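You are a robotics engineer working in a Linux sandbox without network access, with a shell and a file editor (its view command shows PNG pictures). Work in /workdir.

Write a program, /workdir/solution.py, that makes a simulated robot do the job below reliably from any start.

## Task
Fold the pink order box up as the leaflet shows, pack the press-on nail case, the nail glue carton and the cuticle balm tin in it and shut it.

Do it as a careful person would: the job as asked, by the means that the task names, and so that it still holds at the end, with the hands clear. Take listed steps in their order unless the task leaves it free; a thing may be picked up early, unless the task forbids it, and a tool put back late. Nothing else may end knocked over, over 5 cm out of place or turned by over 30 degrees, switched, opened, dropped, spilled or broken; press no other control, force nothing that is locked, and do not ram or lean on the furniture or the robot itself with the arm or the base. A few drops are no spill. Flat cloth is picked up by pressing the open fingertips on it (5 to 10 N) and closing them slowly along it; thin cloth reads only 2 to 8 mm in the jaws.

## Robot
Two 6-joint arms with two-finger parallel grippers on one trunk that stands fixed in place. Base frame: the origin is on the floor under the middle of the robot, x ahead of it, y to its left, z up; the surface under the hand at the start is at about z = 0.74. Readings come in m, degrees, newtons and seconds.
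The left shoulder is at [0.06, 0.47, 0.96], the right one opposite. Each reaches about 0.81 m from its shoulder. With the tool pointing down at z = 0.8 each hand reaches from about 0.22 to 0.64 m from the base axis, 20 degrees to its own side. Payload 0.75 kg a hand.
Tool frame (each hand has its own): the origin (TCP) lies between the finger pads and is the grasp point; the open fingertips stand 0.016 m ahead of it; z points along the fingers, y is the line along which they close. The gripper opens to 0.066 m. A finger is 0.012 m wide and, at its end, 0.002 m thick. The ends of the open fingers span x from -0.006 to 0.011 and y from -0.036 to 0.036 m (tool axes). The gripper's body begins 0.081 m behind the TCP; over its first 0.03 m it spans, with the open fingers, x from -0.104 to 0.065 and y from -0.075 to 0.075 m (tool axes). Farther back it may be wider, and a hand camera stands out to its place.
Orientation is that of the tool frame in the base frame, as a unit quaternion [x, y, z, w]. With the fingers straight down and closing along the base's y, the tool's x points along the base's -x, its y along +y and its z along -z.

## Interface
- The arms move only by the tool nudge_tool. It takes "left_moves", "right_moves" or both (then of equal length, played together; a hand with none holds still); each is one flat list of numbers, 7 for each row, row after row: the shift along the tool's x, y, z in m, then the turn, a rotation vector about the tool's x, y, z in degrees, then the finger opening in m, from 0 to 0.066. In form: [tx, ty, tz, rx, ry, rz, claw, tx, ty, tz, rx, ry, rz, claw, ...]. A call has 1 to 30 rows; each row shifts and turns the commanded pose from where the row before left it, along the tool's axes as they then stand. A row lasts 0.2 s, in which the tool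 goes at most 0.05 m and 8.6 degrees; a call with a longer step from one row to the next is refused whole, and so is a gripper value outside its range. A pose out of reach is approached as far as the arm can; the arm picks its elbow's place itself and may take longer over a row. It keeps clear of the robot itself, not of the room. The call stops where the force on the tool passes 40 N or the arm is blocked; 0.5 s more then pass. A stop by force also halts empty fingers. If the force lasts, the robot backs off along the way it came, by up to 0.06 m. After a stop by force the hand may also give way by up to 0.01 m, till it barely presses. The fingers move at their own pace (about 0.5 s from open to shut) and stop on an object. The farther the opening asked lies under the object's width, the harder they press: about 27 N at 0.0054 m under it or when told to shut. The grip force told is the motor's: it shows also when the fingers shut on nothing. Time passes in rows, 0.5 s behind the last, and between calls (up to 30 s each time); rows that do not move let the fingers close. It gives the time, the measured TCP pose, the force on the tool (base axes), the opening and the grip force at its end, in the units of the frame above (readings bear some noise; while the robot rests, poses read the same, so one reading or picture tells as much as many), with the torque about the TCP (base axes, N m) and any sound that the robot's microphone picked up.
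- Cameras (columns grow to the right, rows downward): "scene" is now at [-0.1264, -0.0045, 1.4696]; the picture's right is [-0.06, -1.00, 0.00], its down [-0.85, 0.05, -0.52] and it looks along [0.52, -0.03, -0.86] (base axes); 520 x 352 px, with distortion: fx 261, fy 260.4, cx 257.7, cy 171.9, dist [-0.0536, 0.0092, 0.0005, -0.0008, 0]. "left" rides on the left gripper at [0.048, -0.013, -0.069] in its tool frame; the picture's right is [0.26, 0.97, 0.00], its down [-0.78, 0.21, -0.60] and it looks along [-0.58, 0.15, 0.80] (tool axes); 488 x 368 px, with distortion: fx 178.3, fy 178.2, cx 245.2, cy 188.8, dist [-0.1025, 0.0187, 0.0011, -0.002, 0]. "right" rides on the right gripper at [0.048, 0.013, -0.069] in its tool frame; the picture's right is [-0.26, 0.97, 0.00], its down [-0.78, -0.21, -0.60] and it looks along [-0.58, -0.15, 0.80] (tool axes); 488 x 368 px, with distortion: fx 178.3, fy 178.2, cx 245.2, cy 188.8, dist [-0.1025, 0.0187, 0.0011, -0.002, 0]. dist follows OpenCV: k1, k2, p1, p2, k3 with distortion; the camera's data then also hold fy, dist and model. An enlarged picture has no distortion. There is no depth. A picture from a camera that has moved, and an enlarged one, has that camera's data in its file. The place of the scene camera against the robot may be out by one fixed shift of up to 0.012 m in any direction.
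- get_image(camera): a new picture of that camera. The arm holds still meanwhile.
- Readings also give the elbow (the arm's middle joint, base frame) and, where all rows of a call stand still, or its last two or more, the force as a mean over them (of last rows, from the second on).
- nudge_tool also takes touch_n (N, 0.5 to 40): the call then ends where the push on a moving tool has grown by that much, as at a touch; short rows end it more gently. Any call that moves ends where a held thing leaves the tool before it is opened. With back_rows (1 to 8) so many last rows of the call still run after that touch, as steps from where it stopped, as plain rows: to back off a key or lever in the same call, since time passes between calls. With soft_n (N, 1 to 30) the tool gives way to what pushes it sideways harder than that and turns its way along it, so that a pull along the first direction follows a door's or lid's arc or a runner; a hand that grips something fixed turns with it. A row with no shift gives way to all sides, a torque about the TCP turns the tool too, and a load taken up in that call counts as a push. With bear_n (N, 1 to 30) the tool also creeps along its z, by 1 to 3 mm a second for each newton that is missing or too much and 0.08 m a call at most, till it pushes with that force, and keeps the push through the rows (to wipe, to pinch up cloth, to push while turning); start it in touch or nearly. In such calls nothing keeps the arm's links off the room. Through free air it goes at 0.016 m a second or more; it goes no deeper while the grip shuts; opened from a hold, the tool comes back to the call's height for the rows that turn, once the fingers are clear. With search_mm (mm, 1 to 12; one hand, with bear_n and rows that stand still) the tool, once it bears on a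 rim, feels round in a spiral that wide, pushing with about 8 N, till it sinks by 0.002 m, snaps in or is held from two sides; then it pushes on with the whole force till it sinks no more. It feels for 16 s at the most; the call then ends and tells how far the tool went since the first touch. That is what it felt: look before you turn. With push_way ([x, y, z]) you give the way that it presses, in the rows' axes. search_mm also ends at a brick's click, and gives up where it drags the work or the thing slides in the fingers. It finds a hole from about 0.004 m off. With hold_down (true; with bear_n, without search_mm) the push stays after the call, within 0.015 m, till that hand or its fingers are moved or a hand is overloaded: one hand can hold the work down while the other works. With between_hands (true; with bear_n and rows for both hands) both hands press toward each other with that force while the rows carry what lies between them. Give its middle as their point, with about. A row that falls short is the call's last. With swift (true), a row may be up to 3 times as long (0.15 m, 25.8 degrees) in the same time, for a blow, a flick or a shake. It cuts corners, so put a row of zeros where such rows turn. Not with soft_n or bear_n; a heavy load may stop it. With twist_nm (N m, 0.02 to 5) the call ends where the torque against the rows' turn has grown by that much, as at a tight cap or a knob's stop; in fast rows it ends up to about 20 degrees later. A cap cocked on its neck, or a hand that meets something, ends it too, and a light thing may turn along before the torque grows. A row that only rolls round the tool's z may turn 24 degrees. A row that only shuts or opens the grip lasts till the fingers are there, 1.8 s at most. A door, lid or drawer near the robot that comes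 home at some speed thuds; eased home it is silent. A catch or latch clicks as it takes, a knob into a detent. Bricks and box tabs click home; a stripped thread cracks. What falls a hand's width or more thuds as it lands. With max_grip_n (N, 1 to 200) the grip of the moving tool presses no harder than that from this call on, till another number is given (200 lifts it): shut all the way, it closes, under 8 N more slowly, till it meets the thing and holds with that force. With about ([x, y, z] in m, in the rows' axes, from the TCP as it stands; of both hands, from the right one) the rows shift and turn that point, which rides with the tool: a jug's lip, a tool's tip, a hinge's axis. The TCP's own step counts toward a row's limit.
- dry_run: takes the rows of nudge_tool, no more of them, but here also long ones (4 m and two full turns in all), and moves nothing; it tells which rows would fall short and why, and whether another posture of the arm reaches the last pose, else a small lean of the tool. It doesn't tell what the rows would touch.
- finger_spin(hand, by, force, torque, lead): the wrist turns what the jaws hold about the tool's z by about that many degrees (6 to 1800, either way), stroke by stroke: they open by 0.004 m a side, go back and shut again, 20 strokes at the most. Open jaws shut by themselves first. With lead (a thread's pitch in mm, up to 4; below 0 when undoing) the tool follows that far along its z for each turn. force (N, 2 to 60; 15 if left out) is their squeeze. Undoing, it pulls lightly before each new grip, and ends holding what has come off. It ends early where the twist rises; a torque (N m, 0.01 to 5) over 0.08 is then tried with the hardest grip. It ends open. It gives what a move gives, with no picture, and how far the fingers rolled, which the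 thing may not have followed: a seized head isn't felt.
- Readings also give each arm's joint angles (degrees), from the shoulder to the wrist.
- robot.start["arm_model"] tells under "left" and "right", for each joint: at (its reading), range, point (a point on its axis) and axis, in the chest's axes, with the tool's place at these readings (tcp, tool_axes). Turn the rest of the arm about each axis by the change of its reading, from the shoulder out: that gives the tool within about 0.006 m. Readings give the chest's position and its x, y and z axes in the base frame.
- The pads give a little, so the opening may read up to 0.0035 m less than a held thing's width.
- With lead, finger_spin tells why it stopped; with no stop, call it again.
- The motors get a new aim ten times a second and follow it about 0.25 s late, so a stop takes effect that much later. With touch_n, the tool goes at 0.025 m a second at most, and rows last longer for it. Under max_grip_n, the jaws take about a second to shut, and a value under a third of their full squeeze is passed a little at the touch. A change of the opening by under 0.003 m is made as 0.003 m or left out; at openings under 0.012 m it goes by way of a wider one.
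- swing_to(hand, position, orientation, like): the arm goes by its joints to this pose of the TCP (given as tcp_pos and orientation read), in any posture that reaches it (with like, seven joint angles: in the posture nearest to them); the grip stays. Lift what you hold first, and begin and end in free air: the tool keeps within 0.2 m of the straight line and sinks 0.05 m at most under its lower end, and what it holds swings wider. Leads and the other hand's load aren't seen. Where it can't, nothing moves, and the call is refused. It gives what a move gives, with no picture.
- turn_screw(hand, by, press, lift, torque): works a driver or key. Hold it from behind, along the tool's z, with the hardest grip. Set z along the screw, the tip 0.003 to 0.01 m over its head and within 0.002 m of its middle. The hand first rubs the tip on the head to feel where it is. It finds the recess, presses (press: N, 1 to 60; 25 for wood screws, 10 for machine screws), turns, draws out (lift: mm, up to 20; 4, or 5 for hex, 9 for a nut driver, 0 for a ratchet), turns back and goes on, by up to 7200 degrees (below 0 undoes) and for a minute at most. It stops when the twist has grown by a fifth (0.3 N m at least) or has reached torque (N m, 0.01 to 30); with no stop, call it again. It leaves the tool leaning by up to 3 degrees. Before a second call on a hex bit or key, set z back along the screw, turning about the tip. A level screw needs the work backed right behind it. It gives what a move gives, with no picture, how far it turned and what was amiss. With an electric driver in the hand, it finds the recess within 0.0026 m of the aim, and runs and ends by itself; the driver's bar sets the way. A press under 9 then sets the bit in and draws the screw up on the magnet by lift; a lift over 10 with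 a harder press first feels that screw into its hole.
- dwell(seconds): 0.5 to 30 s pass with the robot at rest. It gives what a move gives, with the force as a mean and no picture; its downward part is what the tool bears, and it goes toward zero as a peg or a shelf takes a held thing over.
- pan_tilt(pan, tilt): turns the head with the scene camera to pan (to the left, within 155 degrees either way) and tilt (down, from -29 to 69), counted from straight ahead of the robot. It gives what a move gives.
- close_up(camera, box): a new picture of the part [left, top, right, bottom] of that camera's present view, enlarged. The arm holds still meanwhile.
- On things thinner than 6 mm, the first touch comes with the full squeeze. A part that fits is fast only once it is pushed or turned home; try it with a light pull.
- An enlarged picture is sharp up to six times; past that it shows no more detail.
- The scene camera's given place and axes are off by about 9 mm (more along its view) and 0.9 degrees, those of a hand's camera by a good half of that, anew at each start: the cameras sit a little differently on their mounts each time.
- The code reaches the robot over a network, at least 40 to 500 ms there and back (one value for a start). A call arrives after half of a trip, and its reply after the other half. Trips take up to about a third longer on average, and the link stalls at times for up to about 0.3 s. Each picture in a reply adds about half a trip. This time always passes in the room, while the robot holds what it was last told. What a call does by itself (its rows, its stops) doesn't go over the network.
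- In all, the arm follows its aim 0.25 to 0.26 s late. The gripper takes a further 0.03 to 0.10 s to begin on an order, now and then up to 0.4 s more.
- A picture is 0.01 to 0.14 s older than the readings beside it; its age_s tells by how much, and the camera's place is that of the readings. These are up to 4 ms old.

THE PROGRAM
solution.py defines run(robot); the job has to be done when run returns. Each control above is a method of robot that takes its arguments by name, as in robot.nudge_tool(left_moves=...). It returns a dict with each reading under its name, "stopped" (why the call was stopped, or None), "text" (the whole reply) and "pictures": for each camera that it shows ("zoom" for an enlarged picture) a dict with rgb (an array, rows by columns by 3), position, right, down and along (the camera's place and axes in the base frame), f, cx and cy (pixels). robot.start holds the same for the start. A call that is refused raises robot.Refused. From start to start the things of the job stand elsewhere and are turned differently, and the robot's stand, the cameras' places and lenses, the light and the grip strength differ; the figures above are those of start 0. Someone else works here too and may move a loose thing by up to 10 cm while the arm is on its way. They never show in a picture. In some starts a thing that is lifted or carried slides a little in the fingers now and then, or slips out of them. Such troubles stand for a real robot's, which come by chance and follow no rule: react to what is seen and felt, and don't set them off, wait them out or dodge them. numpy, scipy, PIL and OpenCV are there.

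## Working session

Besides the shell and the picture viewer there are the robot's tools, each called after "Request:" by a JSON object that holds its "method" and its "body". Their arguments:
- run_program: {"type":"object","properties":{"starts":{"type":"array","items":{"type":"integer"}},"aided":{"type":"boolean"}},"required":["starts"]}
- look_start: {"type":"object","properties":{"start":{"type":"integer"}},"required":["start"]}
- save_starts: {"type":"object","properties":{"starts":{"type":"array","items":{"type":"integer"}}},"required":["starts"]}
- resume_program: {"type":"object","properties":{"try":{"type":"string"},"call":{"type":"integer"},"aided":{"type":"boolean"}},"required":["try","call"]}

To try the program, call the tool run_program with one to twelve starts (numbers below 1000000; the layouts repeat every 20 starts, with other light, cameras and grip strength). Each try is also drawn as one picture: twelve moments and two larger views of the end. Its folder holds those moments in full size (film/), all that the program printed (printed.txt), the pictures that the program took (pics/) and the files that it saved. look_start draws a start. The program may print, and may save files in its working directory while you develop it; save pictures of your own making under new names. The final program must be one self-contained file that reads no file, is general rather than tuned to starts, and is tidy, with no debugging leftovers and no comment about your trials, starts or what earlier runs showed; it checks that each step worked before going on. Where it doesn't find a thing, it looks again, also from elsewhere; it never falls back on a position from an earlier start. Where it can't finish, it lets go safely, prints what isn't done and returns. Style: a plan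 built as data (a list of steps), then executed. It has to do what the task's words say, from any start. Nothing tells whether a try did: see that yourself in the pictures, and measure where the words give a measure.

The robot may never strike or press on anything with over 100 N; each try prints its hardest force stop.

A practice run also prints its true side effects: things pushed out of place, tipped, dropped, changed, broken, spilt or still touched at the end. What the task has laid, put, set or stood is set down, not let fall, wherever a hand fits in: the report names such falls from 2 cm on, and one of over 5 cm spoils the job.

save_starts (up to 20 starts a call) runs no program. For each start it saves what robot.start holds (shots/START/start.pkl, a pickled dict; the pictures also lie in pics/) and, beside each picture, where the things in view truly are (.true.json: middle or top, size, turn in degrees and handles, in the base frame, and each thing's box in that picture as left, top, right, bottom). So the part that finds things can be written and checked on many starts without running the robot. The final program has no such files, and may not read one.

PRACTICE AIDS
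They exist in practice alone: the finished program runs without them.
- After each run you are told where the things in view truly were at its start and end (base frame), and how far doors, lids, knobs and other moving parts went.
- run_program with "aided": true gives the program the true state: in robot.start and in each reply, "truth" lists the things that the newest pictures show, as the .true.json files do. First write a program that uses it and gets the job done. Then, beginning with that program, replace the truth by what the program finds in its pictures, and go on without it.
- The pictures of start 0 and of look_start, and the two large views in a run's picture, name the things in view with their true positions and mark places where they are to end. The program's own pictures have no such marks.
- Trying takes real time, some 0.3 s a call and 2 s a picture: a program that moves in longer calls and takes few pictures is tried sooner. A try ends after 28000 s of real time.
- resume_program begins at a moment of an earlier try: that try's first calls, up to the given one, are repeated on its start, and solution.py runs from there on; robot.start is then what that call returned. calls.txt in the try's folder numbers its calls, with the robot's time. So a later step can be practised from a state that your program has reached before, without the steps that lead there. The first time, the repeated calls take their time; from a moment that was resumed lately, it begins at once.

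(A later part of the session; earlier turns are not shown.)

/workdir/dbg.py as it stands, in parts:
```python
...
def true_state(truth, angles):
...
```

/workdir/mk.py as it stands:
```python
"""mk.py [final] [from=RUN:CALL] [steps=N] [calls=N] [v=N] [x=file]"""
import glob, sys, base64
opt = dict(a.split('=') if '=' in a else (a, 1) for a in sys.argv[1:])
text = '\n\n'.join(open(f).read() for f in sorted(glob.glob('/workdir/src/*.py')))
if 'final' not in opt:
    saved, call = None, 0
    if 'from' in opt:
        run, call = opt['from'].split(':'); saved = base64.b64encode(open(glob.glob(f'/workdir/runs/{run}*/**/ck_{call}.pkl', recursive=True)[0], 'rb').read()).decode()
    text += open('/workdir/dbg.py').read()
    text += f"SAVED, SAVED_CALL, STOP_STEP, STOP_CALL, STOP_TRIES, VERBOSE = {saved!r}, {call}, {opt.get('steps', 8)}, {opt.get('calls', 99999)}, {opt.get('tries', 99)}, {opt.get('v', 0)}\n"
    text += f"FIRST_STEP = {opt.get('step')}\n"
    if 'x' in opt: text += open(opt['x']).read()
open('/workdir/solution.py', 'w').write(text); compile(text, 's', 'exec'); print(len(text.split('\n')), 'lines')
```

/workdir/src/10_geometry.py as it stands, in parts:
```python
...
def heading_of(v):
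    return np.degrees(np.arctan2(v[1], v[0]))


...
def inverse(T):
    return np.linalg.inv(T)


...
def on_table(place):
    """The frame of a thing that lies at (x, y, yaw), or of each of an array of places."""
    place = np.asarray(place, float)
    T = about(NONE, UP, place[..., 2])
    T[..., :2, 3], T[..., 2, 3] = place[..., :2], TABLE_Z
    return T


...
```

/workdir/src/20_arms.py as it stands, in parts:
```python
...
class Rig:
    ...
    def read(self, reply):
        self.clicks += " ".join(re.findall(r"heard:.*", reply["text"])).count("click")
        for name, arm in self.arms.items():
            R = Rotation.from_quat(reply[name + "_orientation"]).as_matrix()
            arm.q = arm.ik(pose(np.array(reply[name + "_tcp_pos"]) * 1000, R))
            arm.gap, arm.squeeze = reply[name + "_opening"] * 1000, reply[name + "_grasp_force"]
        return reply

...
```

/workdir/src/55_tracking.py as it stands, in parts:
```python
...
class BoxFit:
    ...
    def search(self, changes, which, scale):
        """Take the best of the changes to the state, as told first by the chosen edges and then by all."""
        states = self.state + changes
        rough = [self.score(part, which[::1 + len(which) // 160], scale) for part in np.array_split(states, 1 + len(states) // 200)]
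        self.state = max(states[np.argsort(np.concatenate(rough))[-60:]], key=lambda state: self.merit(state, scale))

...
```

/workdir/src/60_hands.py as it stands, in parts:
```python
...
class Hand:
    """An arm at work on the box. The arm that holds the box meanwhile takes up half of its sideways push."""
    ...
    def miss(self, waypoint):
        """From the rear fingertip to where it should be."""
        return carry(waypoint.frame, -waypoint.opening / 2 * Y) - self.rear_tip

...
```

Request:
{"method": "run_program", "body": {"starts": [20,21,39,22], "aided": true}}

```text
start 20: the program ran to its end; ended at 2421 s after 1116 calls; force stops 1, the hardest at 40 N; side effects: none; picture: runs/092_start20/film.png
truly, at the start (base frame, m): pink order box middle [0.342, -0.198, 0.741], turned -127.0 degrees; press-on nail case middle [0.564, -0.064, 0.756], turned -140.0 degrees; pink order box inside top [0.343, -0.199, 0.743], turned -127.0 degrees; nail glue carton middle [0.513, -0.003, 0.756], turned -140.0 degrees; cuticle balm tin middle [0.464, 0.055, 0.756], turned -140.0 degrees; pink order box left front ear middle [0.332, -0.059, 0.741], turned to -0.0 degrees (shut 90.0, open 0.0); pink order box right lid wing middle [0.426, -0.381, 0.741], turned to 0.0 degrees (shut 90.0, open 0.0); order box leaflet middle [0.645, -0.468, 0.873], turned -150.0 degrees; order board middle [0.513, -0.003, 0.744], turned -140.0 degrees; pink order box left side middle [0.406, -0.115, 0.741], turned to -0.0 degrees (shut 90.0, open 0.0); pink order box lid middle [0.481, -0.304, 0.741], turned to -0.0 degrees (shut 90.0, open 0.0); pink order box lid flap middle [0.545, -0.353, 0.741], turned to 0.0 degrees (shut 90.0, open 0.0);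 pink order box right back ear middle [0.35, -0.336, 0.741], turned to 0.0 degrees (shut 90.0, open 0.0); pink order box inner wall middle [0.228, -0.111, 0.741], turned to 0.0 degrees (shut 90.0, open 0.0); pink order box wall top middle [0.249, -0.127, 0.741], turned to -0.0 degrees (shut 90.0, open 0.0); pink order box front wall middle [0.27, -0.144, 0.741], turned to -0.0 degrees (shut 90.0, open 0.0)
truly, at the end (base frame, m): pink order box middle [0.345, -0.128, 0.741], turned -167.0 degrees; press-on nail case middle [0.374, -0.122, 0.751], turned -77.0 degrees; pink order box inside top [0.346, -0.13, 0.743], turned -167.0 degrees; pink order box right back ear middle [0.307, -0.202, 0.764], turned to 89.5 degrees (shut 90.0, open 0.0); pink order box back wall middle [0.361, -0.194, 0.765], turned to 87.4 degrees (shut 90.0, open 0.0); pink order box right lid wing middle [0.271, -0.15, 0.769], turned to 88.2 degrees (shut 90.0, open 0.0); pink order box lid middle [0.347, -0.135, 0.786], turned to 94.5 degrees (shut 90.0, open 0.0); pink order box left back ear middle [0.413, -0.177, 0.765], turned to 89.4 degrees (shut 90.0, open 0.0); pink order box right side middle [0.266, -0.146, 0.765], turned to 91.1 degrees (shut 90.0, open 0.0); pink order box left lid wing middle [0.422, -0.115, 0.769], turned to 88.2 degrees (shut 90.0, open 0.0); order box leaflet middle [0.645, -0.468, 0.873], turned -150.0 degrees; pink order box wall top middle [0.331, -0.066, 0.789], turned to 85.7 degrees (shut 90.0, open 0.0); pink order box left side middle [0.425, -0.109, 0.765], turned to 90.3 degrees (shut 90.0, open 0.0); pink order box right front ear middle [0.28, -0.078, 0.764], turned to 89.6 degrees (shut 90.0, open 0.0); pink order box lid flap middle [0.333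, -0.074, 0.765], turned to 85.2 degrees (shut 90.0, open 0.0); pink order box inner wall middle [0.332, -0.07, 0.766], turned to 93.4 degrees (shut 90.0, open 0.0)
truly, parts that move: pink order box left front ear turns from 90 (shut) to 0 (open) degrees: -0 at the start, -42.8 to 157 on the way, 89.6 at the end; pink order box right lid wing turns from 90 (shut) to 0 (open) degrees: 0 at the start, 0 to 149.5 on the way, 88.2 at the end; pink order box left side turns from 90 (shut) to 0 (open) degrees: -0 at the start, -0 to 150.1 on the way, 90.3 at the end; pink order box lid turns from 90 (shut) to 0 (open) degrees: -0 at the start, -0.1 to 94.6 on the way, 94.5 at the end; pink order box lid flap turns from 90 (shut) to 0 (open) degrees: 0 at the start, -16 to 113.6 on the way, 85.2 at the end; pink order box right back ear turns from 90 (shut) to 0 (open) degrees: 0 at the start, -56.1 to 156.6 on the way, 89.5 at the end; pink order box inner wall turns from 90 (shut) to 0 (open) degrees: 0 at the start, -1.5 to 105.8 on the way, 93.4 at the end; pink order box wall top turns from 90 (shut) to 0 (open) degrees: -0 at the start, -0.2 to 98.2 on the way, 85.7 at the end
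ight hand): the force on the tool passed its limit at 40 N (the readings are from after the stop); the commanded pose is now the measured one.
  see 618 [0.87] mv 42 front 50 top 45 inner 24/1
@618 t1332 move R [ 326. -144. -166.] > [ 326. -120. -164.] > [ 326.  -96. -162.] cpu 3
@618 t1368 inner wall: L(-8,)1 m10 hold [ 0. 34.  3.] lean 39 cpu 4
   # 648 ['stopped in row 12 (left hand): the held thing left the tool; the commanded pose is now the measured one']
   # 663 ['heard: click, click']
@675 t1447 lid's edge: R(0, 0)0 m16 hold [-15. -20.   3.] lean 14 cpu 1
  see 713 [0.94] mv 4 back 0/-0 lid 2/3 flap 1/1
@713 t1514 lid's edge: R(0, 35)0 m19 hold [ 15. -20.   3.] lean 14 cpu 1
  see 751 [0.96] mv 3 back -0/-0 lid 6/6 flap 1/1
@751 t1582 open lid: R(0, 0)0 m22 hold [-30. -59.  51.] lean 32 cpu 0
  see 778 [0.91] mv 1 back 27/23 lid 21/25 flap 2/1
@778 t1662 back wall: R(0, -35)0 m17 hold [-40.   5.   3.] lean 32 cpu 2
  see 805 [0.9] mv 4 back 44/42 lid 19/22 flap -0/0
@805 t1757 right wing: R(27,)0 m7 hold [  0. -25.   3.] lean 14 cpu 1
  see 833 [0.86] mv 3 back 45/42 lid 18/22 rw 89/89 flap -0/-5
@833 t1848 move R [ 336. -104. -162.] > [ 336. -112. -164.] > [ 336. -120. -166.] cpu 3
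@833 t1889 left wing: R(27,)0 m9 hold [ 40. -25.   3.] lean 14 cpu 4
  see 886 [0.9] mv 5 back 46/42 lid 14/20 lw 91/90 flap -0/-5
@886 t1986 flap: R(24, 35)0 m16 hold [40.  5.  3.] lean 24 cpu 3
  see 897 [0.9] mv 1 err [-1.2  2.8  0.3] inner 87/97 flap -0/-5
  see 913 [0.88] mv 2 back 38/36 lid 18/20 flap 55/55
@914 t2050 press-on nail case: R(-22, 0, 0)0 m16 cpu 0
   # 930 ['stopped in row 4 (right hand): the held thing left the tool; the commanded pose is now the measured one']
Trouble with the press-on nail case: it slipped out of the right hand.
@938 t2090 press-on nail case: R(-22, 0, 180)0 m16 cpu 0
@973 t2142 nail glue carton: R(-22, 0, 0)0 m17 cpu 0
  ngc [ 315. -153.   10.] in box [30.  21.1] fl 3.0 sc 0.52 err [ 6.4 -1.6] yaw -4 z 11
@1009 t2198 cuticle balm tin: L(22, 90, 180)1 m22 cpu 0
  ngc [ 314. -153.   10.] in box [31.  20.9] fl 3.0 sc 0.51 err [ 5.4 -1.6] yaw -4 z 11
@1045 t2248 lid: R(-16, 25)1 m12 hold [-31. -59.  52.] lean 45 cpu 0
Trouble with the lid: the right hand cannot reach [ 309. -123.  872.].
  see 1078 [0.79] mv 4 back 45/43 lid 24/27 flap 49/55
@1078 t2317 lid: R(-16, 25)1 m12 hold [-31. -59.  52.] lean 45 cpu 0
  see 1086 [0.83] mv 1 inner 87/97 flap 49/55
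  see 1116 [0.82] mv 1 back 87/87 lid 95/94 flap 89
END 1116 pics 137 t 2421.2

start 21: the program ran to its end; ended at 2200 s after 1008 calls; force stops 1, the hardest at 47 N; side effects: none; picture: runs/092_start21/film.png
truly, at the start (base frame, m): pink order box middle [0.309, -0.133, 0.741], turned -152.0 degrees; press-on nail case middle [0.516, 0.0, 0.756], turned -134.0 degrees; pink order box inside top [0.31, -0.135, 0.743], turned -152.0 degrees; nail glue carton middle [0.459, 0.056, 0.756], turned -134.0 degrees; cuticle balm tin middle [0.405, 0.108, 0.756], turned -134.0 degrees; pink order box back wall middle [0.351, -0.213, 0.741], turned to -0.0 degrees (shut 90.0, open 0.0); pink order box left back ear middle [0.444, -0.163, 0.741], turned to 0.0 degrees (shut 90.0, open 0.0); pink order box lid middle [0.392, -0.288, 0.741], turned to -0.0 degrees (shut 90.0, open 0.0); pink order box left side middle [0.401, -0.084, 0.741], turned to -0.0 degrees (shut 90.0, open 0.0); pink order box left lid wing middle [0.476, -0.246, 0.741], turned to 0.0 degrees (shut 90.0, open 0.0); pink order box right back ear middle [0.259, -0.262, 0.741], turned to 0.0 degrees (shut 90.0, open 0.0); pink order box right side middle [0.216, -0.183, 0.741], turned to -0.0 degrees (shut 90.0, open 0.0); pink order box right lid wing middle [0.31, -0.335, 0.741], turned to 0.0 degrees (shut 90.0, open 0.0); pink order box front wall middle [0.266, -0.054, 0.741], turned to -0.0 degrees (shut 90.0, open 0.0); pink order box lid flap middle [0.43, -0.359, 0.741], turned to 0.0 degrees (shut 90.0, open 0.0); pink order box left front ear middle [0.357, -0.002, 0.741], turned to -0.0 degrees (shut 90.0, open 0.0)
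truly, at the end (base frame, m): pink order box middle [0.347, -0.11, 0.741], turned -167.0 degrees; pink order box inside top [0.347, -0.112, 0.743], turned -167.0 degrees; pink order box right back ear middle [0.307, -0.184, 0.764], turned to 89.5 degrees (shut 90.0, open 0.0); pink order box back wall middle [0.362, -0.176, 0.765], turned to 87.4 degrees (shut 90.0, open 0.0); pink order box right lid wing middle [0.272, -0.131, 0.769], turned to 88.6 degrees (shut 90.0, open 0.0); pink order box left back ear middle [0.414, -0.16, 0.765], turned to 89.4 degrees (shut 90.0, open 0.0); pink order box lid middle [0.348, -0.117, 0.787], turned to 94.2 degrees (shut 90.0, open 0.0); pink order box right side middle [0.268, -0.128, 0.765], turned to 91.0 degrees (shut 90.0, open 0.0); order box leaflet middle [0.618, -0.419, 0.873], turned -124.0 degrees; pink order box left lid wing middle [0.423, -0.098, 0.769], turned to 88.6 degrees (shut 90.0, open 0.0); pink order box left side middle [0.426, -0.092, 0.765], turned to 90.0 degrees (shut 90.0, open 0.0); pink order box wall top middle [0.333, -0.048, 0.789], turned to 89.5 degrees (shut 90.0, open 0.0); pink order box right front ear middle [0.282, -0.059, 0.765], turned to 89.6 degrees (shut 90.0, open 0.0); pink order box lid flap middle [0.335, -0.056, 0.766], turned to 85.4 degrees (shut 90.0, open 0.0); pink order box inner wall middle [0.334, -0.052, 0.765], turned to 89.7 degrees (shut 90.0, open 0.0); pink order box front wall middle [0.332, -0.045, 0.765], turned to 89.4 degrees (shut 90.0, open 0.0)
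truly, parts that move: pink order box back wall turns from 90 (shut) to 0 (open) degrees: -0 at the start, -1.6 to 87.4 on the way, 87.4 at the end; pink order box left back ear turns from 90 (shut) to 0 (open) degrees: 0 at the start, -41.6 to 156.4 on the way, 89.4 at the end; pink order box lid turns from 90 (shut) to 0 (open) degrees: -0 at the start, -0.1 to 94.3 on the way, 94.2 at the end; pink order box left side turns from 90 (shut) to 0 (open) degrees: -0 at the start, -0 to 149.8 on the way, 90 at the end; pink order box left lid wing turns from 90 (shut) to 0 (open) degrees: 0 at the start, -0.1 to 151.4 on the way, 88.6 at the end; pink order box right back ear turns from 90 (shut) to 0 (open) degrees: 0 at the start, -53.6 to 157.7 on the way, 89.5 at the end; pink order box right side turns from 90 (shut) to 0 (open) degrees: -0 at the start, -0 to 153 on the way, 91 at the end; pink order box right lid wing turns from 90 (shut) to 0 (open) degrees: 0 at the start, -0.1 to 151.3 on the way, 88.6 at the end
right back ear: R(0,)0 m22 hold [ -50. -145.    3.] lean 14 cpu 1
  see 378 [0.79] mv 2 rs 89/89 rbe 90/91
@378 t824 right front ear: R(0,)1 m12 hold [ -50. -145.    3.] lean 24 cpu 1
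  see 406 [0.77] mv 2 rs 88/89 rfe 92/90
@406 t897 move R [ 360. -118. -118.] > [ 336. -110. -128.] > [ 312. -102. -138.] cpu 4
@406 t940 left front ear: L(0,)1 m11 hold [ 50. 150.   3.] lean 0 cpu 5
  see 455 [0.88] mv 2 ls 90/89 lfe 92
@455 t1008 move R [ 313. -101. -138.] > [ 321. -101. -140.] > [ 329. -101. -142.] cpu 4
@455 t1051 front edge: L(-16,)1 m17 hold [-10.  30.   3.] lean 14 cpu 5
  see 516 [0.88] mv 4 front 6 top -2
@516 t1114 move R [ 333.  -97. -141.] > [ 341. -121. -151.] > [ 349. -145. -161.] cpu 2
  see 535 [0.89] mv 8 
@516 t1150 front wall: L(-8,)1 m14 hold [ 0. 34.  3.] lean 39 cpu 3
  see 582 [0.95] mv 5 front 51 top 63
@582 t1238 move R [ 355. -145. -162.] > [ 339. -121. -164.] > [ 323.  -97. -166.] cpu 3
@582 t1273 inner wall: L(-8,)1 m10 hold [ 0. 34.  3.] lean 39 cpu 4
   # 615 ['stopped in row 12 (left hand): the held thing left the tool; the commanded pose is now the measured one']
   # 619 ['heard: click, click', 'stopped in row 8 (left hand): the held thing left the tool; the commanded pose is now the measured one']
@644 t1359 lid's edge: R(0, 0)0 m16 hold [-15. -20.   3.] lean 14 cpu 1
  see 682 [0.93] mv 2 back -2/-0 lid 12/10 flap -1/1
@682 t1425 open lid: R(0, 35)0 m22 hold [ -0. -59.  51.] lean 32 cpu 0
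  see 707 [0.93] mv 1 back 27/29 lid 21/18 flap 1/1
@707 t1501 back wall: R(0, 0)0 m17 hold [ 0. 25.  3.] lean 24 cpu 2
  see 738 [0.88] mv 3 back 43/44 lid 17/16 flap 0/0
@738 t1601 left wing: R(27,)0 m10 hold [  0. -25.   3.] lean 14 cpu 2
  see 769 [0.9] mv 3 back 43/45 lid 18/16 lw 88/90
@769 t1698 move R [ 331. -102. -167.] > [ 331. -102. -161.] > [ 331. -102. -155.] cpu 2
@769 t1738 right wing: R(27,)0 m16 hold [-40.   0.   3.] lean 24 cpu 4
  see 816 [0.78] mv 3 back 45/45 lid 14/15 rw 89/90 flap 0/-7
@816 t1825 flap: R(-8, 35)0 m16 hold [40.  5.  3.] lean 32 cpu 2
  see 846 [0.84] mv 2 back 38/39 lid 16/16 flap 57/56
@847 t1892 press-on nail case: R(-30, 0, 180)0 m15 cpu 0
@878 t1942 nail glue carton: R(-30, 0, 0)0 m16 cpu 0
@914 t1998 cuticle balm tin: L(22, 0, 180)1 m22 cpu 0
@946 t2052 move R [ 337. -104. -154.] > [ 337. -104. -160.] > [ 337. -104. -166.] cpu 7
  see 968 [0.87] mv 10 
@946 t2096 lid: R(-16, 25)1 m12 hold [-31. -59.  52.] lean 45 cpu 8
  see 1008 [0.92] mv 2 back 88/87 lid 94/94 flap 89
END 1008 pics 125 t 2199.8

start 39: the program ran to its end; ended at 2559 s after 1042 calls; force stops 0; side effects: none; picture: runs/092_start39/film.png
truly, at the start (base frame, m): pink order box middle [0.359, 0.096, 0.741], turned -107.0 degrees; press-on nail case middle [0.453, 0.31, 0.756], turned -89.0 degrees; pink order box inside top [0.361, 0.095, 0.743], turned -107.0 degrees; nail glue carton middle [0.373, 0.308, 0.756], turned -89.0 degrees; cuticle balm tin middle [0.298, 0.307, 0.756], turned -89.0 degrees; pink order box right front ear middle [0.241, 0.021, 0.741], turned to -0.0 degrees (shut 90.0, open 0.0); pink order box right side middle [0.329, -0.005, 0.741], turned to -0.0 degrees (shut 90.0, open 0.0); pink order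 box front wall middle [0.272, 0.122, 0.741], turned to -0.0 degrees (shut 90.0, open 0.0); pink order box wall top middle [0.247, 0.129, 0.741], turned to -0.0 degrees (shut 90.0, open 0.0); pink order box inner wall middle [0.221, 0.137, 0.741], turned to 0.0 degrees (shut 90.0, open 0.0); pink order box right back ear middle [0.415, -0.03, 0.741], turned to 0.0 degrees (shut 90.0, open 0.0); pink order box back wall middle [0.446, 0.07, 0.741], turned to -0.0 degrees (shut 90.0, open 0.0); pink order box left front ear middle [0.3, 0.223, 0.741], turned to -0.0 degrees (shut 90.0, open 0.0); pink order box left side middle [0.389, 0.197, 0.741], turned to -0.0 degrees (shut 90.0, open 0.0); pink order box right lid wing middle [0.503, -0.045, 0.741], turned to 0.0 degrees (shut 90.0, open 0.0); pink order box left back ear middle [0.475, 0.171, 0.741], turned to 0.0 degrees (shut 90.0, open 0.0)
truly, at the end (base frame, m): pink order box middle [0.396, 0.081, 0.741], turned 133.0 degrees; press-on nail case middle [0.453, 0.31, 0.756], turned -89.0 degrees; pink order box inside top [0.394, 0.08, 0.743], turned 133.0 degrees; nail glue carton middle [0.373, 0.309, 0.756], turned -89.0 degrees; cuticle balm tin middle [0.298, 0.307, 0.756], turned -89.0 degrees; order board middle [0.373, 0.309, 0.744], turned -89.0 degrees; pink order box right front ear middle [0.407, 0.162, 0.765], turned to 89.6 degrees (shut 90.0, open 0.0); pink order box right side middle [0.34, 0.14, 0.765], turned to 91.0 degrees (shut 90.0, open 0.0); pink order box lid flap middle [0.257, -0.049, 0.882], turned to -1.2 degrees (shut 90.0, open 0.0); pink order box wall top middle [0.442, 0.124, 0.789], turned to 84.7 degrees (shut 90.0, open 0.0); towel middle [0.533, 0.594, 0.762], its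 own corners [[0.626, 0.651, 0.744], [0.539, 0.6, 0.743], [0.374, 0.561, 0.763], [0.589, 0.666, 0.758]], 30% lying open; pink order box left lid wing middle [0.353, -0.064, 0.83], turned to 89.7 degrees (shut 90.0, open 0.0); pink order box front wall middle [0.445, 0.126, 0.765], turned to 89.4 degrees (shut 90.0, open 0.0); pink order box inner wall middle [0.439, 0.122, 0.766], turned to 94.4 degrees (shut 90.0, open 0.0); pink order box right lid wing middle [0.241, 0.054, 0.829], turned to 58.9 degrees (shut 90.0, open 0.0); pink order box right back ear middle [0.312, 0.078, 0.764], turned to 90.1 degrees (shut 90.0, open 0.0)
truly, parts that move: pink order box right front ear turns from 90 (shut) to 0 (open) degrees: -0 at the start, -65.4 to 156.5 on the way, 89.6 at the end; pink order box right side turns from 90 (shut) to 0 (open) degrees: -0 at the start, -0 to 156.6 on the way, 91 at the end; pink order box front wall turns from 90 (shut) to 0 (open) degrees: -0 at the start, -0.8 to 91.3 on the way, 89.4 at the end; pink order box wall top turns from 90 (shut) to 0 (open) degrees: -0 at the start, -0.3 to 98 on the way, 84.7 at the end; pink order box inner wall turns from 90 (shut) to 0 (open) degrees: 0 at the start, 0 to 109.1 on the way, 94.4 at the end; pink order box right back ear turns from 90 (shut) to 0 (open) degrees: 0 at the start, -65.3 to 157.1 on the way, 90.1 at the end; pink order box back wall turns from 90 (shut) to 0 (open) degrees: -0 at the start, -2.5 to 82.8 on the way, 33.8 at the end; pink order box left front ear turns from 90 (shut) to 0 (open) degrees: -0 at the start, -47.9 to 156.8 on the way, 89.6 at the end
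 cpu 1
  see 714 [0.97] mv 1 top 92/70 inner 87/107
  see 722 [0.94] mv 1 top 92/70 inner 87/107
   # 730 ['stopped in row 8 (left hand): the held thing left the tool; the commanded pose is now the measured one']
   # 743 ['heard: click, click']
  see 754 [0.93] mv 7 inner 87/94
@754 t1758 lid's edge: R(0, 35)0 m20 hold [15. 10.  3.] lean 0 cpu 1
Trouble with the lid's edge: the right finger slipped or stuck.
  see 788 [0.9] mv 1 back -3 lid 3 flap -0 inner 87/94
@788 t1831 lid's edge: R(-8, 35)0 m22 hold [15. 10.  3.] lean 0 cpu 1
  see 829 [0.9] mv 2 back -2 lid 15 flap -0/1 inner 87/94
@829 t1917 open lid: R(-8, 35)0 m21 hold [-28. -59.  51.] lean 32 cpu 0
  see 855 [0.85] mv 0 back 19 lid 30/29 flap 0/1 inner 87/94
@855 t2004 back wall: R(-24, 35)0 m22 hold [40.  5.  3.] lean 24 cpu 2
  see 882 [0.84] mv 2 back 41 lid 20/19 flap -1/-1 inner 87/94
@882 t2109 move L [ 365.   59. -135.] > [ 381.   75. -181.] > [ 397.   91. -227.] cpu 6
@882 t2155 left wing: R(27,)0 m10 hold [40. 20.  3.] lean 14 cpu 8
  see 925 [0.89] mv 3 back 34 lid 26 lw 90/90 inner 87/94
@925 t2246 right wing: L(27,)0 m13 hold [-40.   0.   3.] lean 32 cpu 1
   # 940 ['left hand out of reach, approached as far as the arm can: row 23 (row 23: the arm would meet the other arm; short by 0.002 m and 4.0 degrees)']
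Trouble with the right wing: a move was stopped: out of reach.
  see 951 [0.92] mv 11 back 34 lid 19 rw 60/59 inner 87/94
@951 t2313 right wing: R(27,)1 m10 hold [  0. -25.   3.] lean 0 cpu 1
  SEE failed 964 [np.float64(0.35), np.float64(0.0), np.float64(0.12)]
Trouble with the right wing: the box was not found again.
  see 974 [0.93] mv 1 back 34 lid 20 rw 60/59 inner 87/94
@974 t2372 right wing: R(27,)0 m9 hold [0. 0. 3.] lean 0 cpu 1
  SEE failed 985 [np.float64(0.23), np.float64(0.0), np.float64(0.0)]
Trouble with the right wing: the box was not found again.
  see 996 [0.95] mv 1 back 34 lid 20 rw 60/59 inner 87/94
@996 t2438 right wing: R(27,)1 m10 hold [  0. -25.   3.] lean 0 cpu 1
  SEE failed 1009 [np.float64(0.32), np.float64(0.0), np.float64(0.11)]
Trouble with the right wing: the box was not found again.
  see 1019 [0.93] mv 1 back 34 lid 20 rw 60/59 inner 87/94
@1019 t2497 right wing: R(27,)1 m10 hold [  0. -25.   3.] lean 0 cpu 1
  SEE failed 1032 [np.float64(0.31), np.float64(0.07), np.float64(0.07)]
Trouble with the right wing: the box was not found again.
  see 1042 [0.94] mv 1 back 34 lid 20 rw 60/59 inner 87/94
STOPPED too many attempts failed step 4 call 1042

start 22: the program ran to its end; ended at 2099 s after 909 calls; force stops 0; side effects: none; picture: runs/092_start22/film.png
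truly, at the start (base frame, m): pink order box middle [0.328, -0.141, 0.741], turned -164.0 degrees; press-on nail case middle [0.521, 0.009, 0.756], turned -131.0 degrees; pink order box inside top [0.329, -0.142, 0.743], turned -164.0 degrees; nail glue carton middle [0.461, 0.062, 0.756], turned -131.0 degrees; cuticle balm tin middle [0.405, 0.111, 0.756], turned -131.0 degrees; pink order box back wall middle [0.353, -0.228, 0.741], turned to -0.0 degrees (shut 90.0, open 0.0); pink order box left back ear middle [0.454, -0.199, 0.741], turned to 0.0 degrees (shut 90.0, open 0.0); pink order box left side middle [0.429, -0.112, 0.741], turned to -0.0 degrees (shut 90.0, open 0.0); pink order box inner wall middle [0.289, -0.003, 0.741], turned to 0.0 degrees (shut 90.0, open 0.0); order board middle [0.461, 0.062, 0.744], turned -131.0 degrees; pink order box lid middle [0.376, -0.31, 0.741], turned to -0.0 degrees (shut 90.0, open 0.0); pink order box wall top middle [0.296, -0.028, 0.741], turned to -0.0 degrees (shut 90.0, open 0.0); pink order box right back ear middle [0.251, -0.256, 0.741], turned to 0.0 degrees (shut 90.0, open 0.0); pink order box left lid wing middle [0.467, -0.287, 0.741], turned to 0.0 degrees (shut 90.0, open 0.0); pink order box left front ear middle [0.404, -0.023, 0.741], turned to -0.0 degrees (shut 90.0, open 0.0); pink order box right side middle [0.227, -0.169, 0.741], turned to -0.0 degrees (shut 90.0, open 0.0)
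truly, at the end (base frame, m): pink order box middle [0.358, -0.098, 0.741], turned 171.0 degrees; pink order box inside top [0.358, -0.099, 0.743], turned 171.0 degrees; pink order box back wall middle [0.348, -0.165, 0.765], turned to 87.5 degrees (shut 90.0, open 0.0); pink order box right back ear middle [0.294, -0.152, 0.764], turned to 89.5 degrees (shut 90.0, open 0.0); pink order box left back ear middle [0.403, -0.169, 0.765], turned to 89.4 degrees (shut 90.0, open 0.0); order box leaflet middle [0.607, -0.4, 0.873], turned -134.0 degrees; pink order box lid middle [0.357, -0.105, 0.786], turned to 95.3 degrees (shut 90.0, open 0.0); pink order box right lid wing middle [0.281, -0.091, 0.768], turned to 88.5 degrees (shut 90.0, open 0.0); pink order box right side middle [0.278, -0.086, 0.765], turned to 91.1 degrees (shut 90.0, open 0.0); pink order box left lid wing middle [0.434, -0.114, 0.768], turned to 88.7 degrees (shut 90.0, open 0.0); pink order box left side middle [0.439, -0.11, 0.765], turned to 90.0 degrees (shut 90.0, open 0.0); pink order box wall top middle [0.368, -0.035, 0.788], turned to 91.1 degrees (shut 90.0, open 0.0); pink order box lid flap middle [0.366, -0.043, 0.764], turned to 84.3 degrees (shut 90.0, open 0.0); pink order box inner wall middle [0.367, -0.039, 0.765], turned to 88.1 degrees (shut 90.0, open 0.0)
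truly, parts that move: pink order box back wall turns from 90 (shut) to 0 (open) degrees: -0 at the start, -0.5 to 87.5 on the way, 87.5 at the end; pink order box left back ear turns from 90 (shut) to 0 (open) degrees: 0 at the start, -39.7 to 158 on the way, 89.4 at the end; pink order box left side turns from 90 (shut) to 0 (open) degrees: -0 at the start, -0 to 149.3 on the way, 90 at the end; pink order box inner wall turns from 90 (shut) to 0 (open) degrees: 0 at the start, 0 to 101.7 on the way, 88.1 at the end; pink order box lid turns from 90 (shut) to 0 (open) degrees: -0 at the start, -0.1 to 95.3 on the way, 95.3 at the end; pink order box wall top turns from 90 (shut) to 0 (open) degrees: -0 at the start, -0.2 to 99.5 on the way, 91.1 at the end; pink order box right back ear turns from 90 (shut) to 0 (open) degrees: 0 at the start, -62.7 to 157.1 on the way, 89.5 at the end; pink order box left lid wing turns from 90 (shut) to 0 (open) degrees: 0 at the start, 0 to 151.8 on the way, 88.7 at the end
h the right front ear: a move was stopped: out of reach.
  see 300 [0.93] mv 2 rs 88/89 rfe -45/-35
@300 t722 right front ear: R(0,)1 m13 hold [ -50. -145.    3.] lean 24 cpu 1
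  see 324 [0.92] mv 2 rs 88/89 rfe 92/90
@324 t791 move R [ 357. -113. -146.] > [ 349. -137. -164.] > [ 341. -161. -182.] cpu 4
@324 t828 left front ear: R(0,)1 m18 hold [  50. -145.    3.] lean 24 cpu 5
  see 372 [0.84] mv 9 ls 89/90 lfe 91
@372 t906 front edge: L(0,)0 m22 hold [ 0. 30.  3.] lean 0 cpu 1
@412 t977 front wall: L(8,)0 m16 hold [ 0. 34.  3.] lean 32 cpu 1
  see 464 [0.82] mv 7 front 54 top 25 inner 3/9
@464 t1078 front wall: L(0,)0 m14 hold [ 0. 34.  3.] lean 32 cpu 1
  see 466 [0.78] mv 0 top 25/59 inner 3/9
  see 473 [0.8] mv 3 top 25/59 inner 3/9
  see 508 [0.97] mv 6 front 54 top 63 inner 3/9
@508 t1172 move R [ 354. -154. -179.] > [ 346. -122. -173.] > [ 338.  -90. -167.] cpu 3
  see 530 [0.94] mv 6 
@508 t1212 inner wall: L(-8,)1 m10 hold [ 0. 34.  3.] lean 39 cpu 4
   # 544 ['stopped in row 12 (left hand): the held thing left the tool; the commanded pose is now the measured one']
   # 551 ['heard: click, click']
  see 570 [0.95] mv 7 
@570 t1289 lid's edge: R(0, 0)0 m16 hold [-15. -20.   3.] lean 14 cpu 1
  see 608 [0.97] mv 3 back -2/-0 lid 12/10 flap -0/1
@608 t1356 open lid: R(0, 35)0 m22 hold [ -0. -59.  51.] lean 32 cpu 0
  see 635 [0.94] mv 2 back 23/25 lid 26/26 flap 2/1
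@635 t1435 back wall: R(-8, 35)0 m16 hold [40.  5.  3.] lean 24 cpu 2
  see 665 [0.93] mv 3 back 44/43 lid 18/18 flap 1/0
@665 t1534 move R [ 349.  -92. -168.] > [ 349.  -92. -178.] > [ 349.  -92. -188.] cpu 4
@665 t1574 left wing: R(27,)0 m9 hold [ 40. -25.   3.] lean 14 cpu 5
  see 711 [0.77] mv 3 back 43/43 lid 19/19 lw 89/90
@711 t1663 right wing: R(27,)0 m11 hold [ 40. -25.   3.] lean 14 cpu 1
  see 739 [0.77] mv 3 back 38/40 lid 24/22 rw 91/89
@739 t1758 flap: R(-8, 35)1 m16 hold [40.  5.  3.] lean 24 cpu 3
  see 770 [0.77] mv 4 back 36/39 lid 22/19 flap 54/55
  pnc [521.   5.  48.] in box [-149.2 -128. ] fl 8.0 sc 0.79 err [-0.2 -3.3] yaw -1 z 16
@771 t1832 press-on nail case: R(-30, 0, 180)0 m15 cpu 0
  see 794 [0.78] mv 6 
@798 t1879 nail glue carton: R(-30, 0, 0)0 m18 cpu 0
@833 t1934 cuticle balm tin: L(12, 0, 180)0 m20 cpu 0
  ngc [ 329. -114.  170.] in box [26.4 19.6] fl 3.0 sc 0.63 err [ 3.4 -1.6] yaw -2 z 11
@865 t1988 lid: R(-16, 25)1 m9 hold [-25. -65.  50.] lean 45 cpu 0
  see 909 [0.7] mv 3 err [-1.5  2.7  0.2] back 89/88 lid 90/95 flap 89/84
END 909 pics 116 t 2098.7
```

View /workdir/runs/092_start20/film.png

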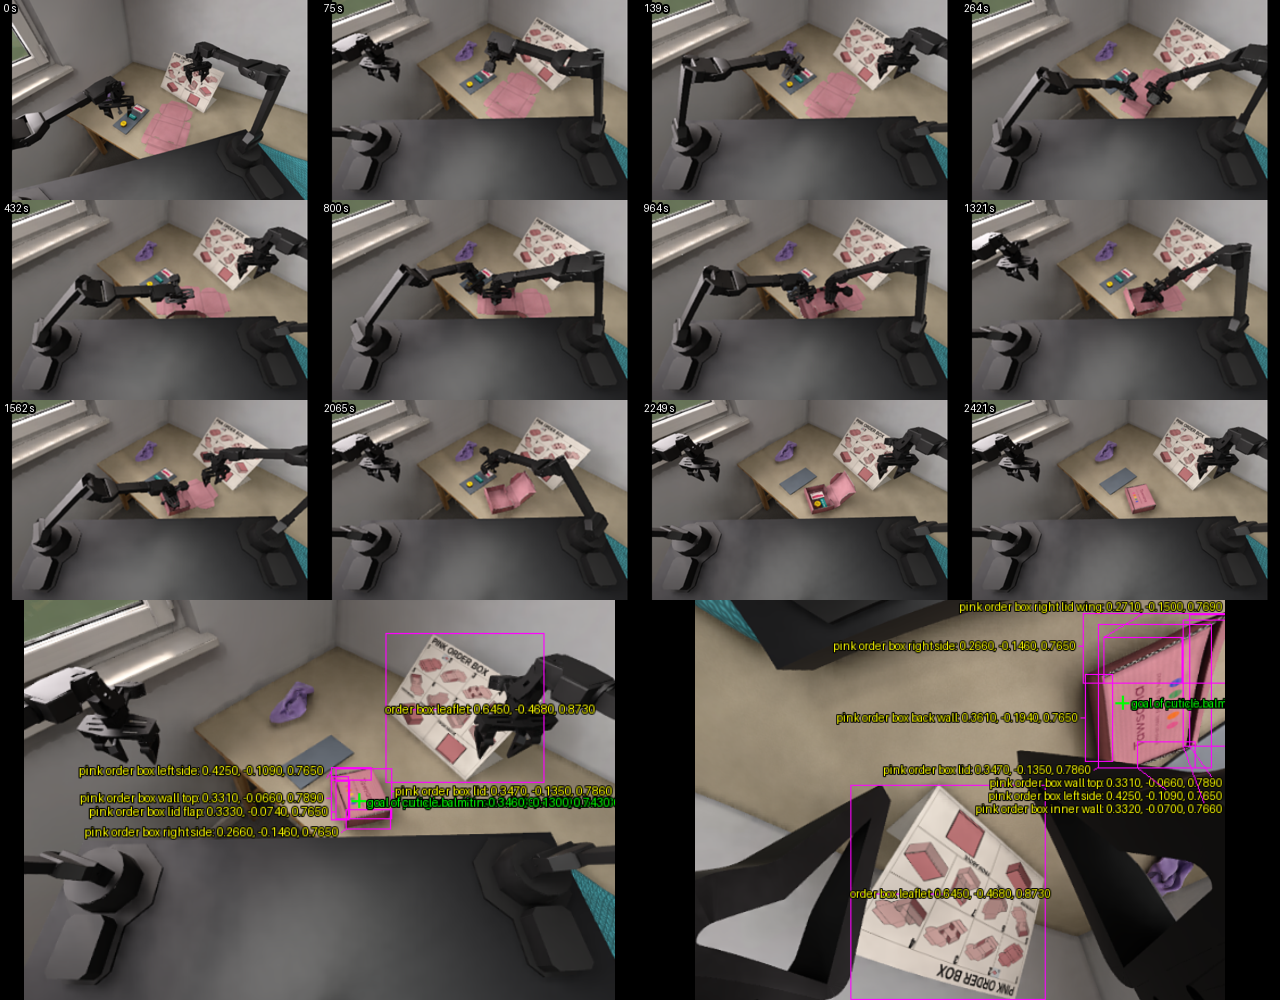

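```bash
cd /workdir; cat > lg.py <<'E'
import sys,glob,re
# lg.py RUN [from to]: condensed log, only troubles unless a range is given
for d in sorted(glob.glob(f'/workdir/runs/{sys.argv[1]}*')):
    L=open(d+'/printed.txt').read().split('\n'); print('==',d.split('/')[-1], sum(' move ' in l and l[0]=='@' for l in L if l),'moves'); last=''; n=0
    for l in L:
        m=re.match(r'@(\d+)',l)
        if m: n=int(m.group(1))
        if len(sys.argv)>2:
            if int(sys.argv[2])<=n<=int(sys.argv[3]): print(re.sub(' +',' ',l)[:210])
            continue
        if m: last=l
        elif re.search('Trouble|STOP|END|SEE|limit|reach|block|Error|Trace',l) or re.search(r'mv [2-9]\d',l):
            if last: print(re.sub(' +',' ',last)[:110]); last=''
            print('   ',re.sub(' +',' ',l).replace('; the commanded pose is now the measured one','').replace('(the readings are from after the stop)','')[:190])
E
python3 lg.py 092 | grep -v "SEE failed\|not found again"; python3 lg.py 092_start39 380 714
```

```text
== 092_start20 6 moves
@143 t359 left side's edge: R(-16,)1 m20 hold [35. 0. 3.] lean 32 cpu 3
    Trouble with the left side's edge: the right finger slipped or stuck.
@579 t1284 inner wall: L(-8,)1 m7 hold [ 0. 34. 3.] lean 39 cpu 4
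     # 609 ['stopped in row 2 (right hand): the force on the tool passed its limit at 40 N ']
    Trouble with the inner wall: a move was stopped: stopped in row 2 (right hand): the force on the tool passed its limit at 40 N .
     see 618 [0.87] mv 42 front 50 top 45 inner 24/1
@914 t2050 press-on nail case: R(-22, 0, 0)0 m16 cpu 0
    Trouble with the press-on nail case: it slipped out of the right hand.
@1045 t2248 lid: R(-16, 25)1 m12 hold [-31. -59. 52.] lean 45 cpu 0
    Trouble with the lid: the right hand cannot reach [ 309. -123. 872.].
@1078 t2317 lid: R(-16, 25)1 m12 hold [-31. -59. 52.] lean 45 cpu 0
    END 1116 pics 137 t 2421.2
== 092_start21 8 moves
@56 t132 left side's edge: L(24,)1 m16 hold [55. 0. 3.] lean 14 cpu 1
     # 80 ['stopped in row 1 (right hand): the force on the tool passed its limit at 47 N  (hand on the other arm)']
    Trouble with the left side's edge: a move was stopped: stopped in row 1 (right hand): the force on the tool passed its limit at 47 N  (hand on the other arm).
@91 t197 left side's edge: L(24,)1 m16 hold [55. 0. 3.] lean 14 cpu 1
    Trouble with the left side's edge: the left finger slipped or stuck.
@946 t2096 lid: R(-16, 25)1 m12 hold [-31. -59. 52.] lean 45 cpu 8
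    END 1008 pics 125 t 2199.8
== 092_start22 5 moves
@282 t676 right front ear: R(0,)1 m14 hold [ -50. -145. 3.] lean 24 cpu 1
     # 291 ["right hand out of reach, approached as far as the arm can: row 2 (row 2: the arm would meet the robot's body; short by 0.004 m and 0.0 degrees)"]
    Trouble with the right front ear: a move was stopped: out of reach.
@865 t1988 lid: R(-16, 25)1 m9 hold [-25. -65. 50.] lean 45 cpu 0
    END 909 pics 116 t 2098.7
== 092_start39 3 moves
@59 t158 left side's edge: L(0,)1 m22 hold [55. 0. 3.] lean 14 cpu 1
    Trouble with the left side's edge: the left finger slipped or stuck.
@162 t408 right side's edge: R(0,)1 m18 hold [-10. 0. 3.] lean 32 cpu 0
    Trouble with the right side's edge: the right finger slipped or stuck.
@201 t485 right side's edge: R(0,)0 m15 hold [-10. 0. 3.] lean 32 cpu 0
    Trouble with the right side's edge: the right finger slipped or stuck.
@241 t562 right side's edge: R(-8,)0 m15 hold [-35. 0. 3.] lean 14 cpu 0
    Trouble with the right side's edge: the right finger slipped or stuck.
@278 t635 right side's edge: R(-8,)1 m19 hold [-10. 0. 3.] lean 32 cpu 0
    Trouble with the right side's edge: the right finger slipped or stuck.
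@316 t710 right side's edge: R(16,)0 m15 hold [-35. 0. 3.] lean 14 cpu 0
    Trouble with the right side's edge: the right finger slipped or stuck.
@354 t786 right side's edge: R(-16,)1 m15 hold [-35. 0. 3.] lean 14 cpu 0
    Trouble with the right side's edge: the right finger slipped or stuck.
@754 t1758 lid's edge: R(0, 35)0 m20 hold [15. 10. 3.] lean 0 cpu 1
    Trouble with the lid's edge: the right finger slipped or stuck.
@925 t2246 right wing: L(27,)0 m13 hold [-40. 0. 3.] lean 32 cpu 1
     # 940 ['left hand out of reach, approached as far as the arm can: row 23 (row 23: the arm would meet the other arm; short by 0.002 m and 4.0 degrees)']
    Trouble with the right wing: a move was stopped: out of reach.
@951 t2313 right wing: R(27,)1 m10 hold [ 0. -25. 3.] lean 0 cpu 1
@974 t2372 right wing: R(27,)0 m9 hold [0. 0. 3.] lean 0 cpu 1
@996 t2438 right wing: R(27,)1 m10 hold [ 0. -25. 3.] lean 0 cpu 1
@1019 t2497 right wing: R(27,)1 m10 hold [ 0. -25. 3.] lean 0 cpu 1
    STOPPED too many attempts failed step 4 call 1042
== 092_start39 3 moves
@386 t856 right side: R(0, -35)0 m18 hold [ 0. 48. 3.] lean 32 cpu 3
 see 426 [0.77] mv 7 rs 93 rfe -38 rbe -35
@426 t965 left back ear: L(0,)1 m16 hold [ 50. -145. 3.] lean 14 cpu 2
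 see 453 [0.8] mv 4 ls 90/90 lbe 89/90
@453 t1050 right front ear: L(0,)0 m16 hold [ 50. 150. 3.] lean 24 cpu 1
 see 484 [0.81] mv 5 rs 88 rfe 92/89
@484 t1138 move L [ 381. 93. -107.] > [ 373. 85. -121.] > [ 365. 77. -135.] cpu 10
@484 t1187 right back ear: R(0,)0 m22 hold [ -50. -145. 3.] lean 14 cpu 12
 see 535 [0.88] mv 2 rs 89 rbe 88
@535 t1268 left front ear: L(0,)1 m19 hold [ 50. 150. 3.] lean 14 cpu 0
 see 560 [0.88] mv 1 ls 90/89 lfe 92/90
@560 t1343 front edge: L(0,)1 m17 hold [ 0. 30. 3.] lean 14 cpu 1
 see 597 [0.9] mv 4 front 7/5 top -4/6
@597 t1414 front wall: L(-24,)1 m10 hold [-20. 34. 3.] lean 32 cpu 1
 see 653 [0.94] mv 5 front 53/52 top 59/57
@653 t1533 move L [ 369. 78. -133.] > [ 361. 70. -135.] > [ 353. 62. -137.] cpu 4
@653 t1570 inner wall: L(8,)0 m7 hold [ 0. 34. 3.] lean 39 cpu 6
 # 685 ['stopped in row 12 (left hand): the held thing left the tool; the commanded pose is now the measured one']
 # 687 ['stopped (left hand): the held thing left the tool; the commanded pose is now the measured one']
 see 711 [0.93] mv 7 front 94/90 top 92/70 inner 87/107
@711 t1661 inner wall: L(8,)0 m8 hold [ 0. 34. 3.] lean 39 cpu 1
 see 714 [0.97] mv 1 top 92/70 inner 87/107
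 see 722 [0.94] mv 1 top 92/70 inner 87/107
 # 730 ['stopped in row 8 (left hand): the held thing left the tool; the commanded pose is now the measured one']
 # 743 ['heard: click, click']
 see 754 [0.93] mv 7 inner 87/94
```

```bash
cd /workdir && cat > x3.py <<'E'
_go = Hand.go
def slow(h, *ws, **k):
    _go(h, *ws, **k)
    if h.holder:
        r = h.job.robot; r.truth = {}; r.get_image(camera=h.arm.name); place, a = true_state(r.truth, h.job.angles)
        E = inverse(h.job.box) @ h.job.D @ on_table(place) if place is not None else np.eye(4)
        print(r.n, 'miss', h.miss(ws[-1]), 'p', ws[-1].push, 'tip', h.rear_tip, 'gap %.1f G %.1f' % (h.arm.gap, h.arm.squeeze), 'side %.1f' % a['right side'], 'box', np.r_[E[:2, 3], heading_of(E[:, 0])])
Hand.go = slow
E
python3 mk.py from=092_start39:162 calls=163 x=x3.py; sed -n '/^7[5-9] \|^8[0-1] /p' runs/092_start21/calls.txt | cut -c1-160; ls runs/092_start21/pics | sed -n 28,36p
```

```text
2300 lines
75 168.6 s nudge_tool
76 169.3 s nudge_tool
77 170.1 s nudge_tool
78 171.1 s nudge_tool
79 171.8 s nudge_tool
80 172.5 s nudge_tool
81 174.5 s nudge_tool
049_right.png
053_right.json
053_right.png
058_right.json
058_right.png
062_right.json
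062_right.png
066_right.json
066_right.png
```

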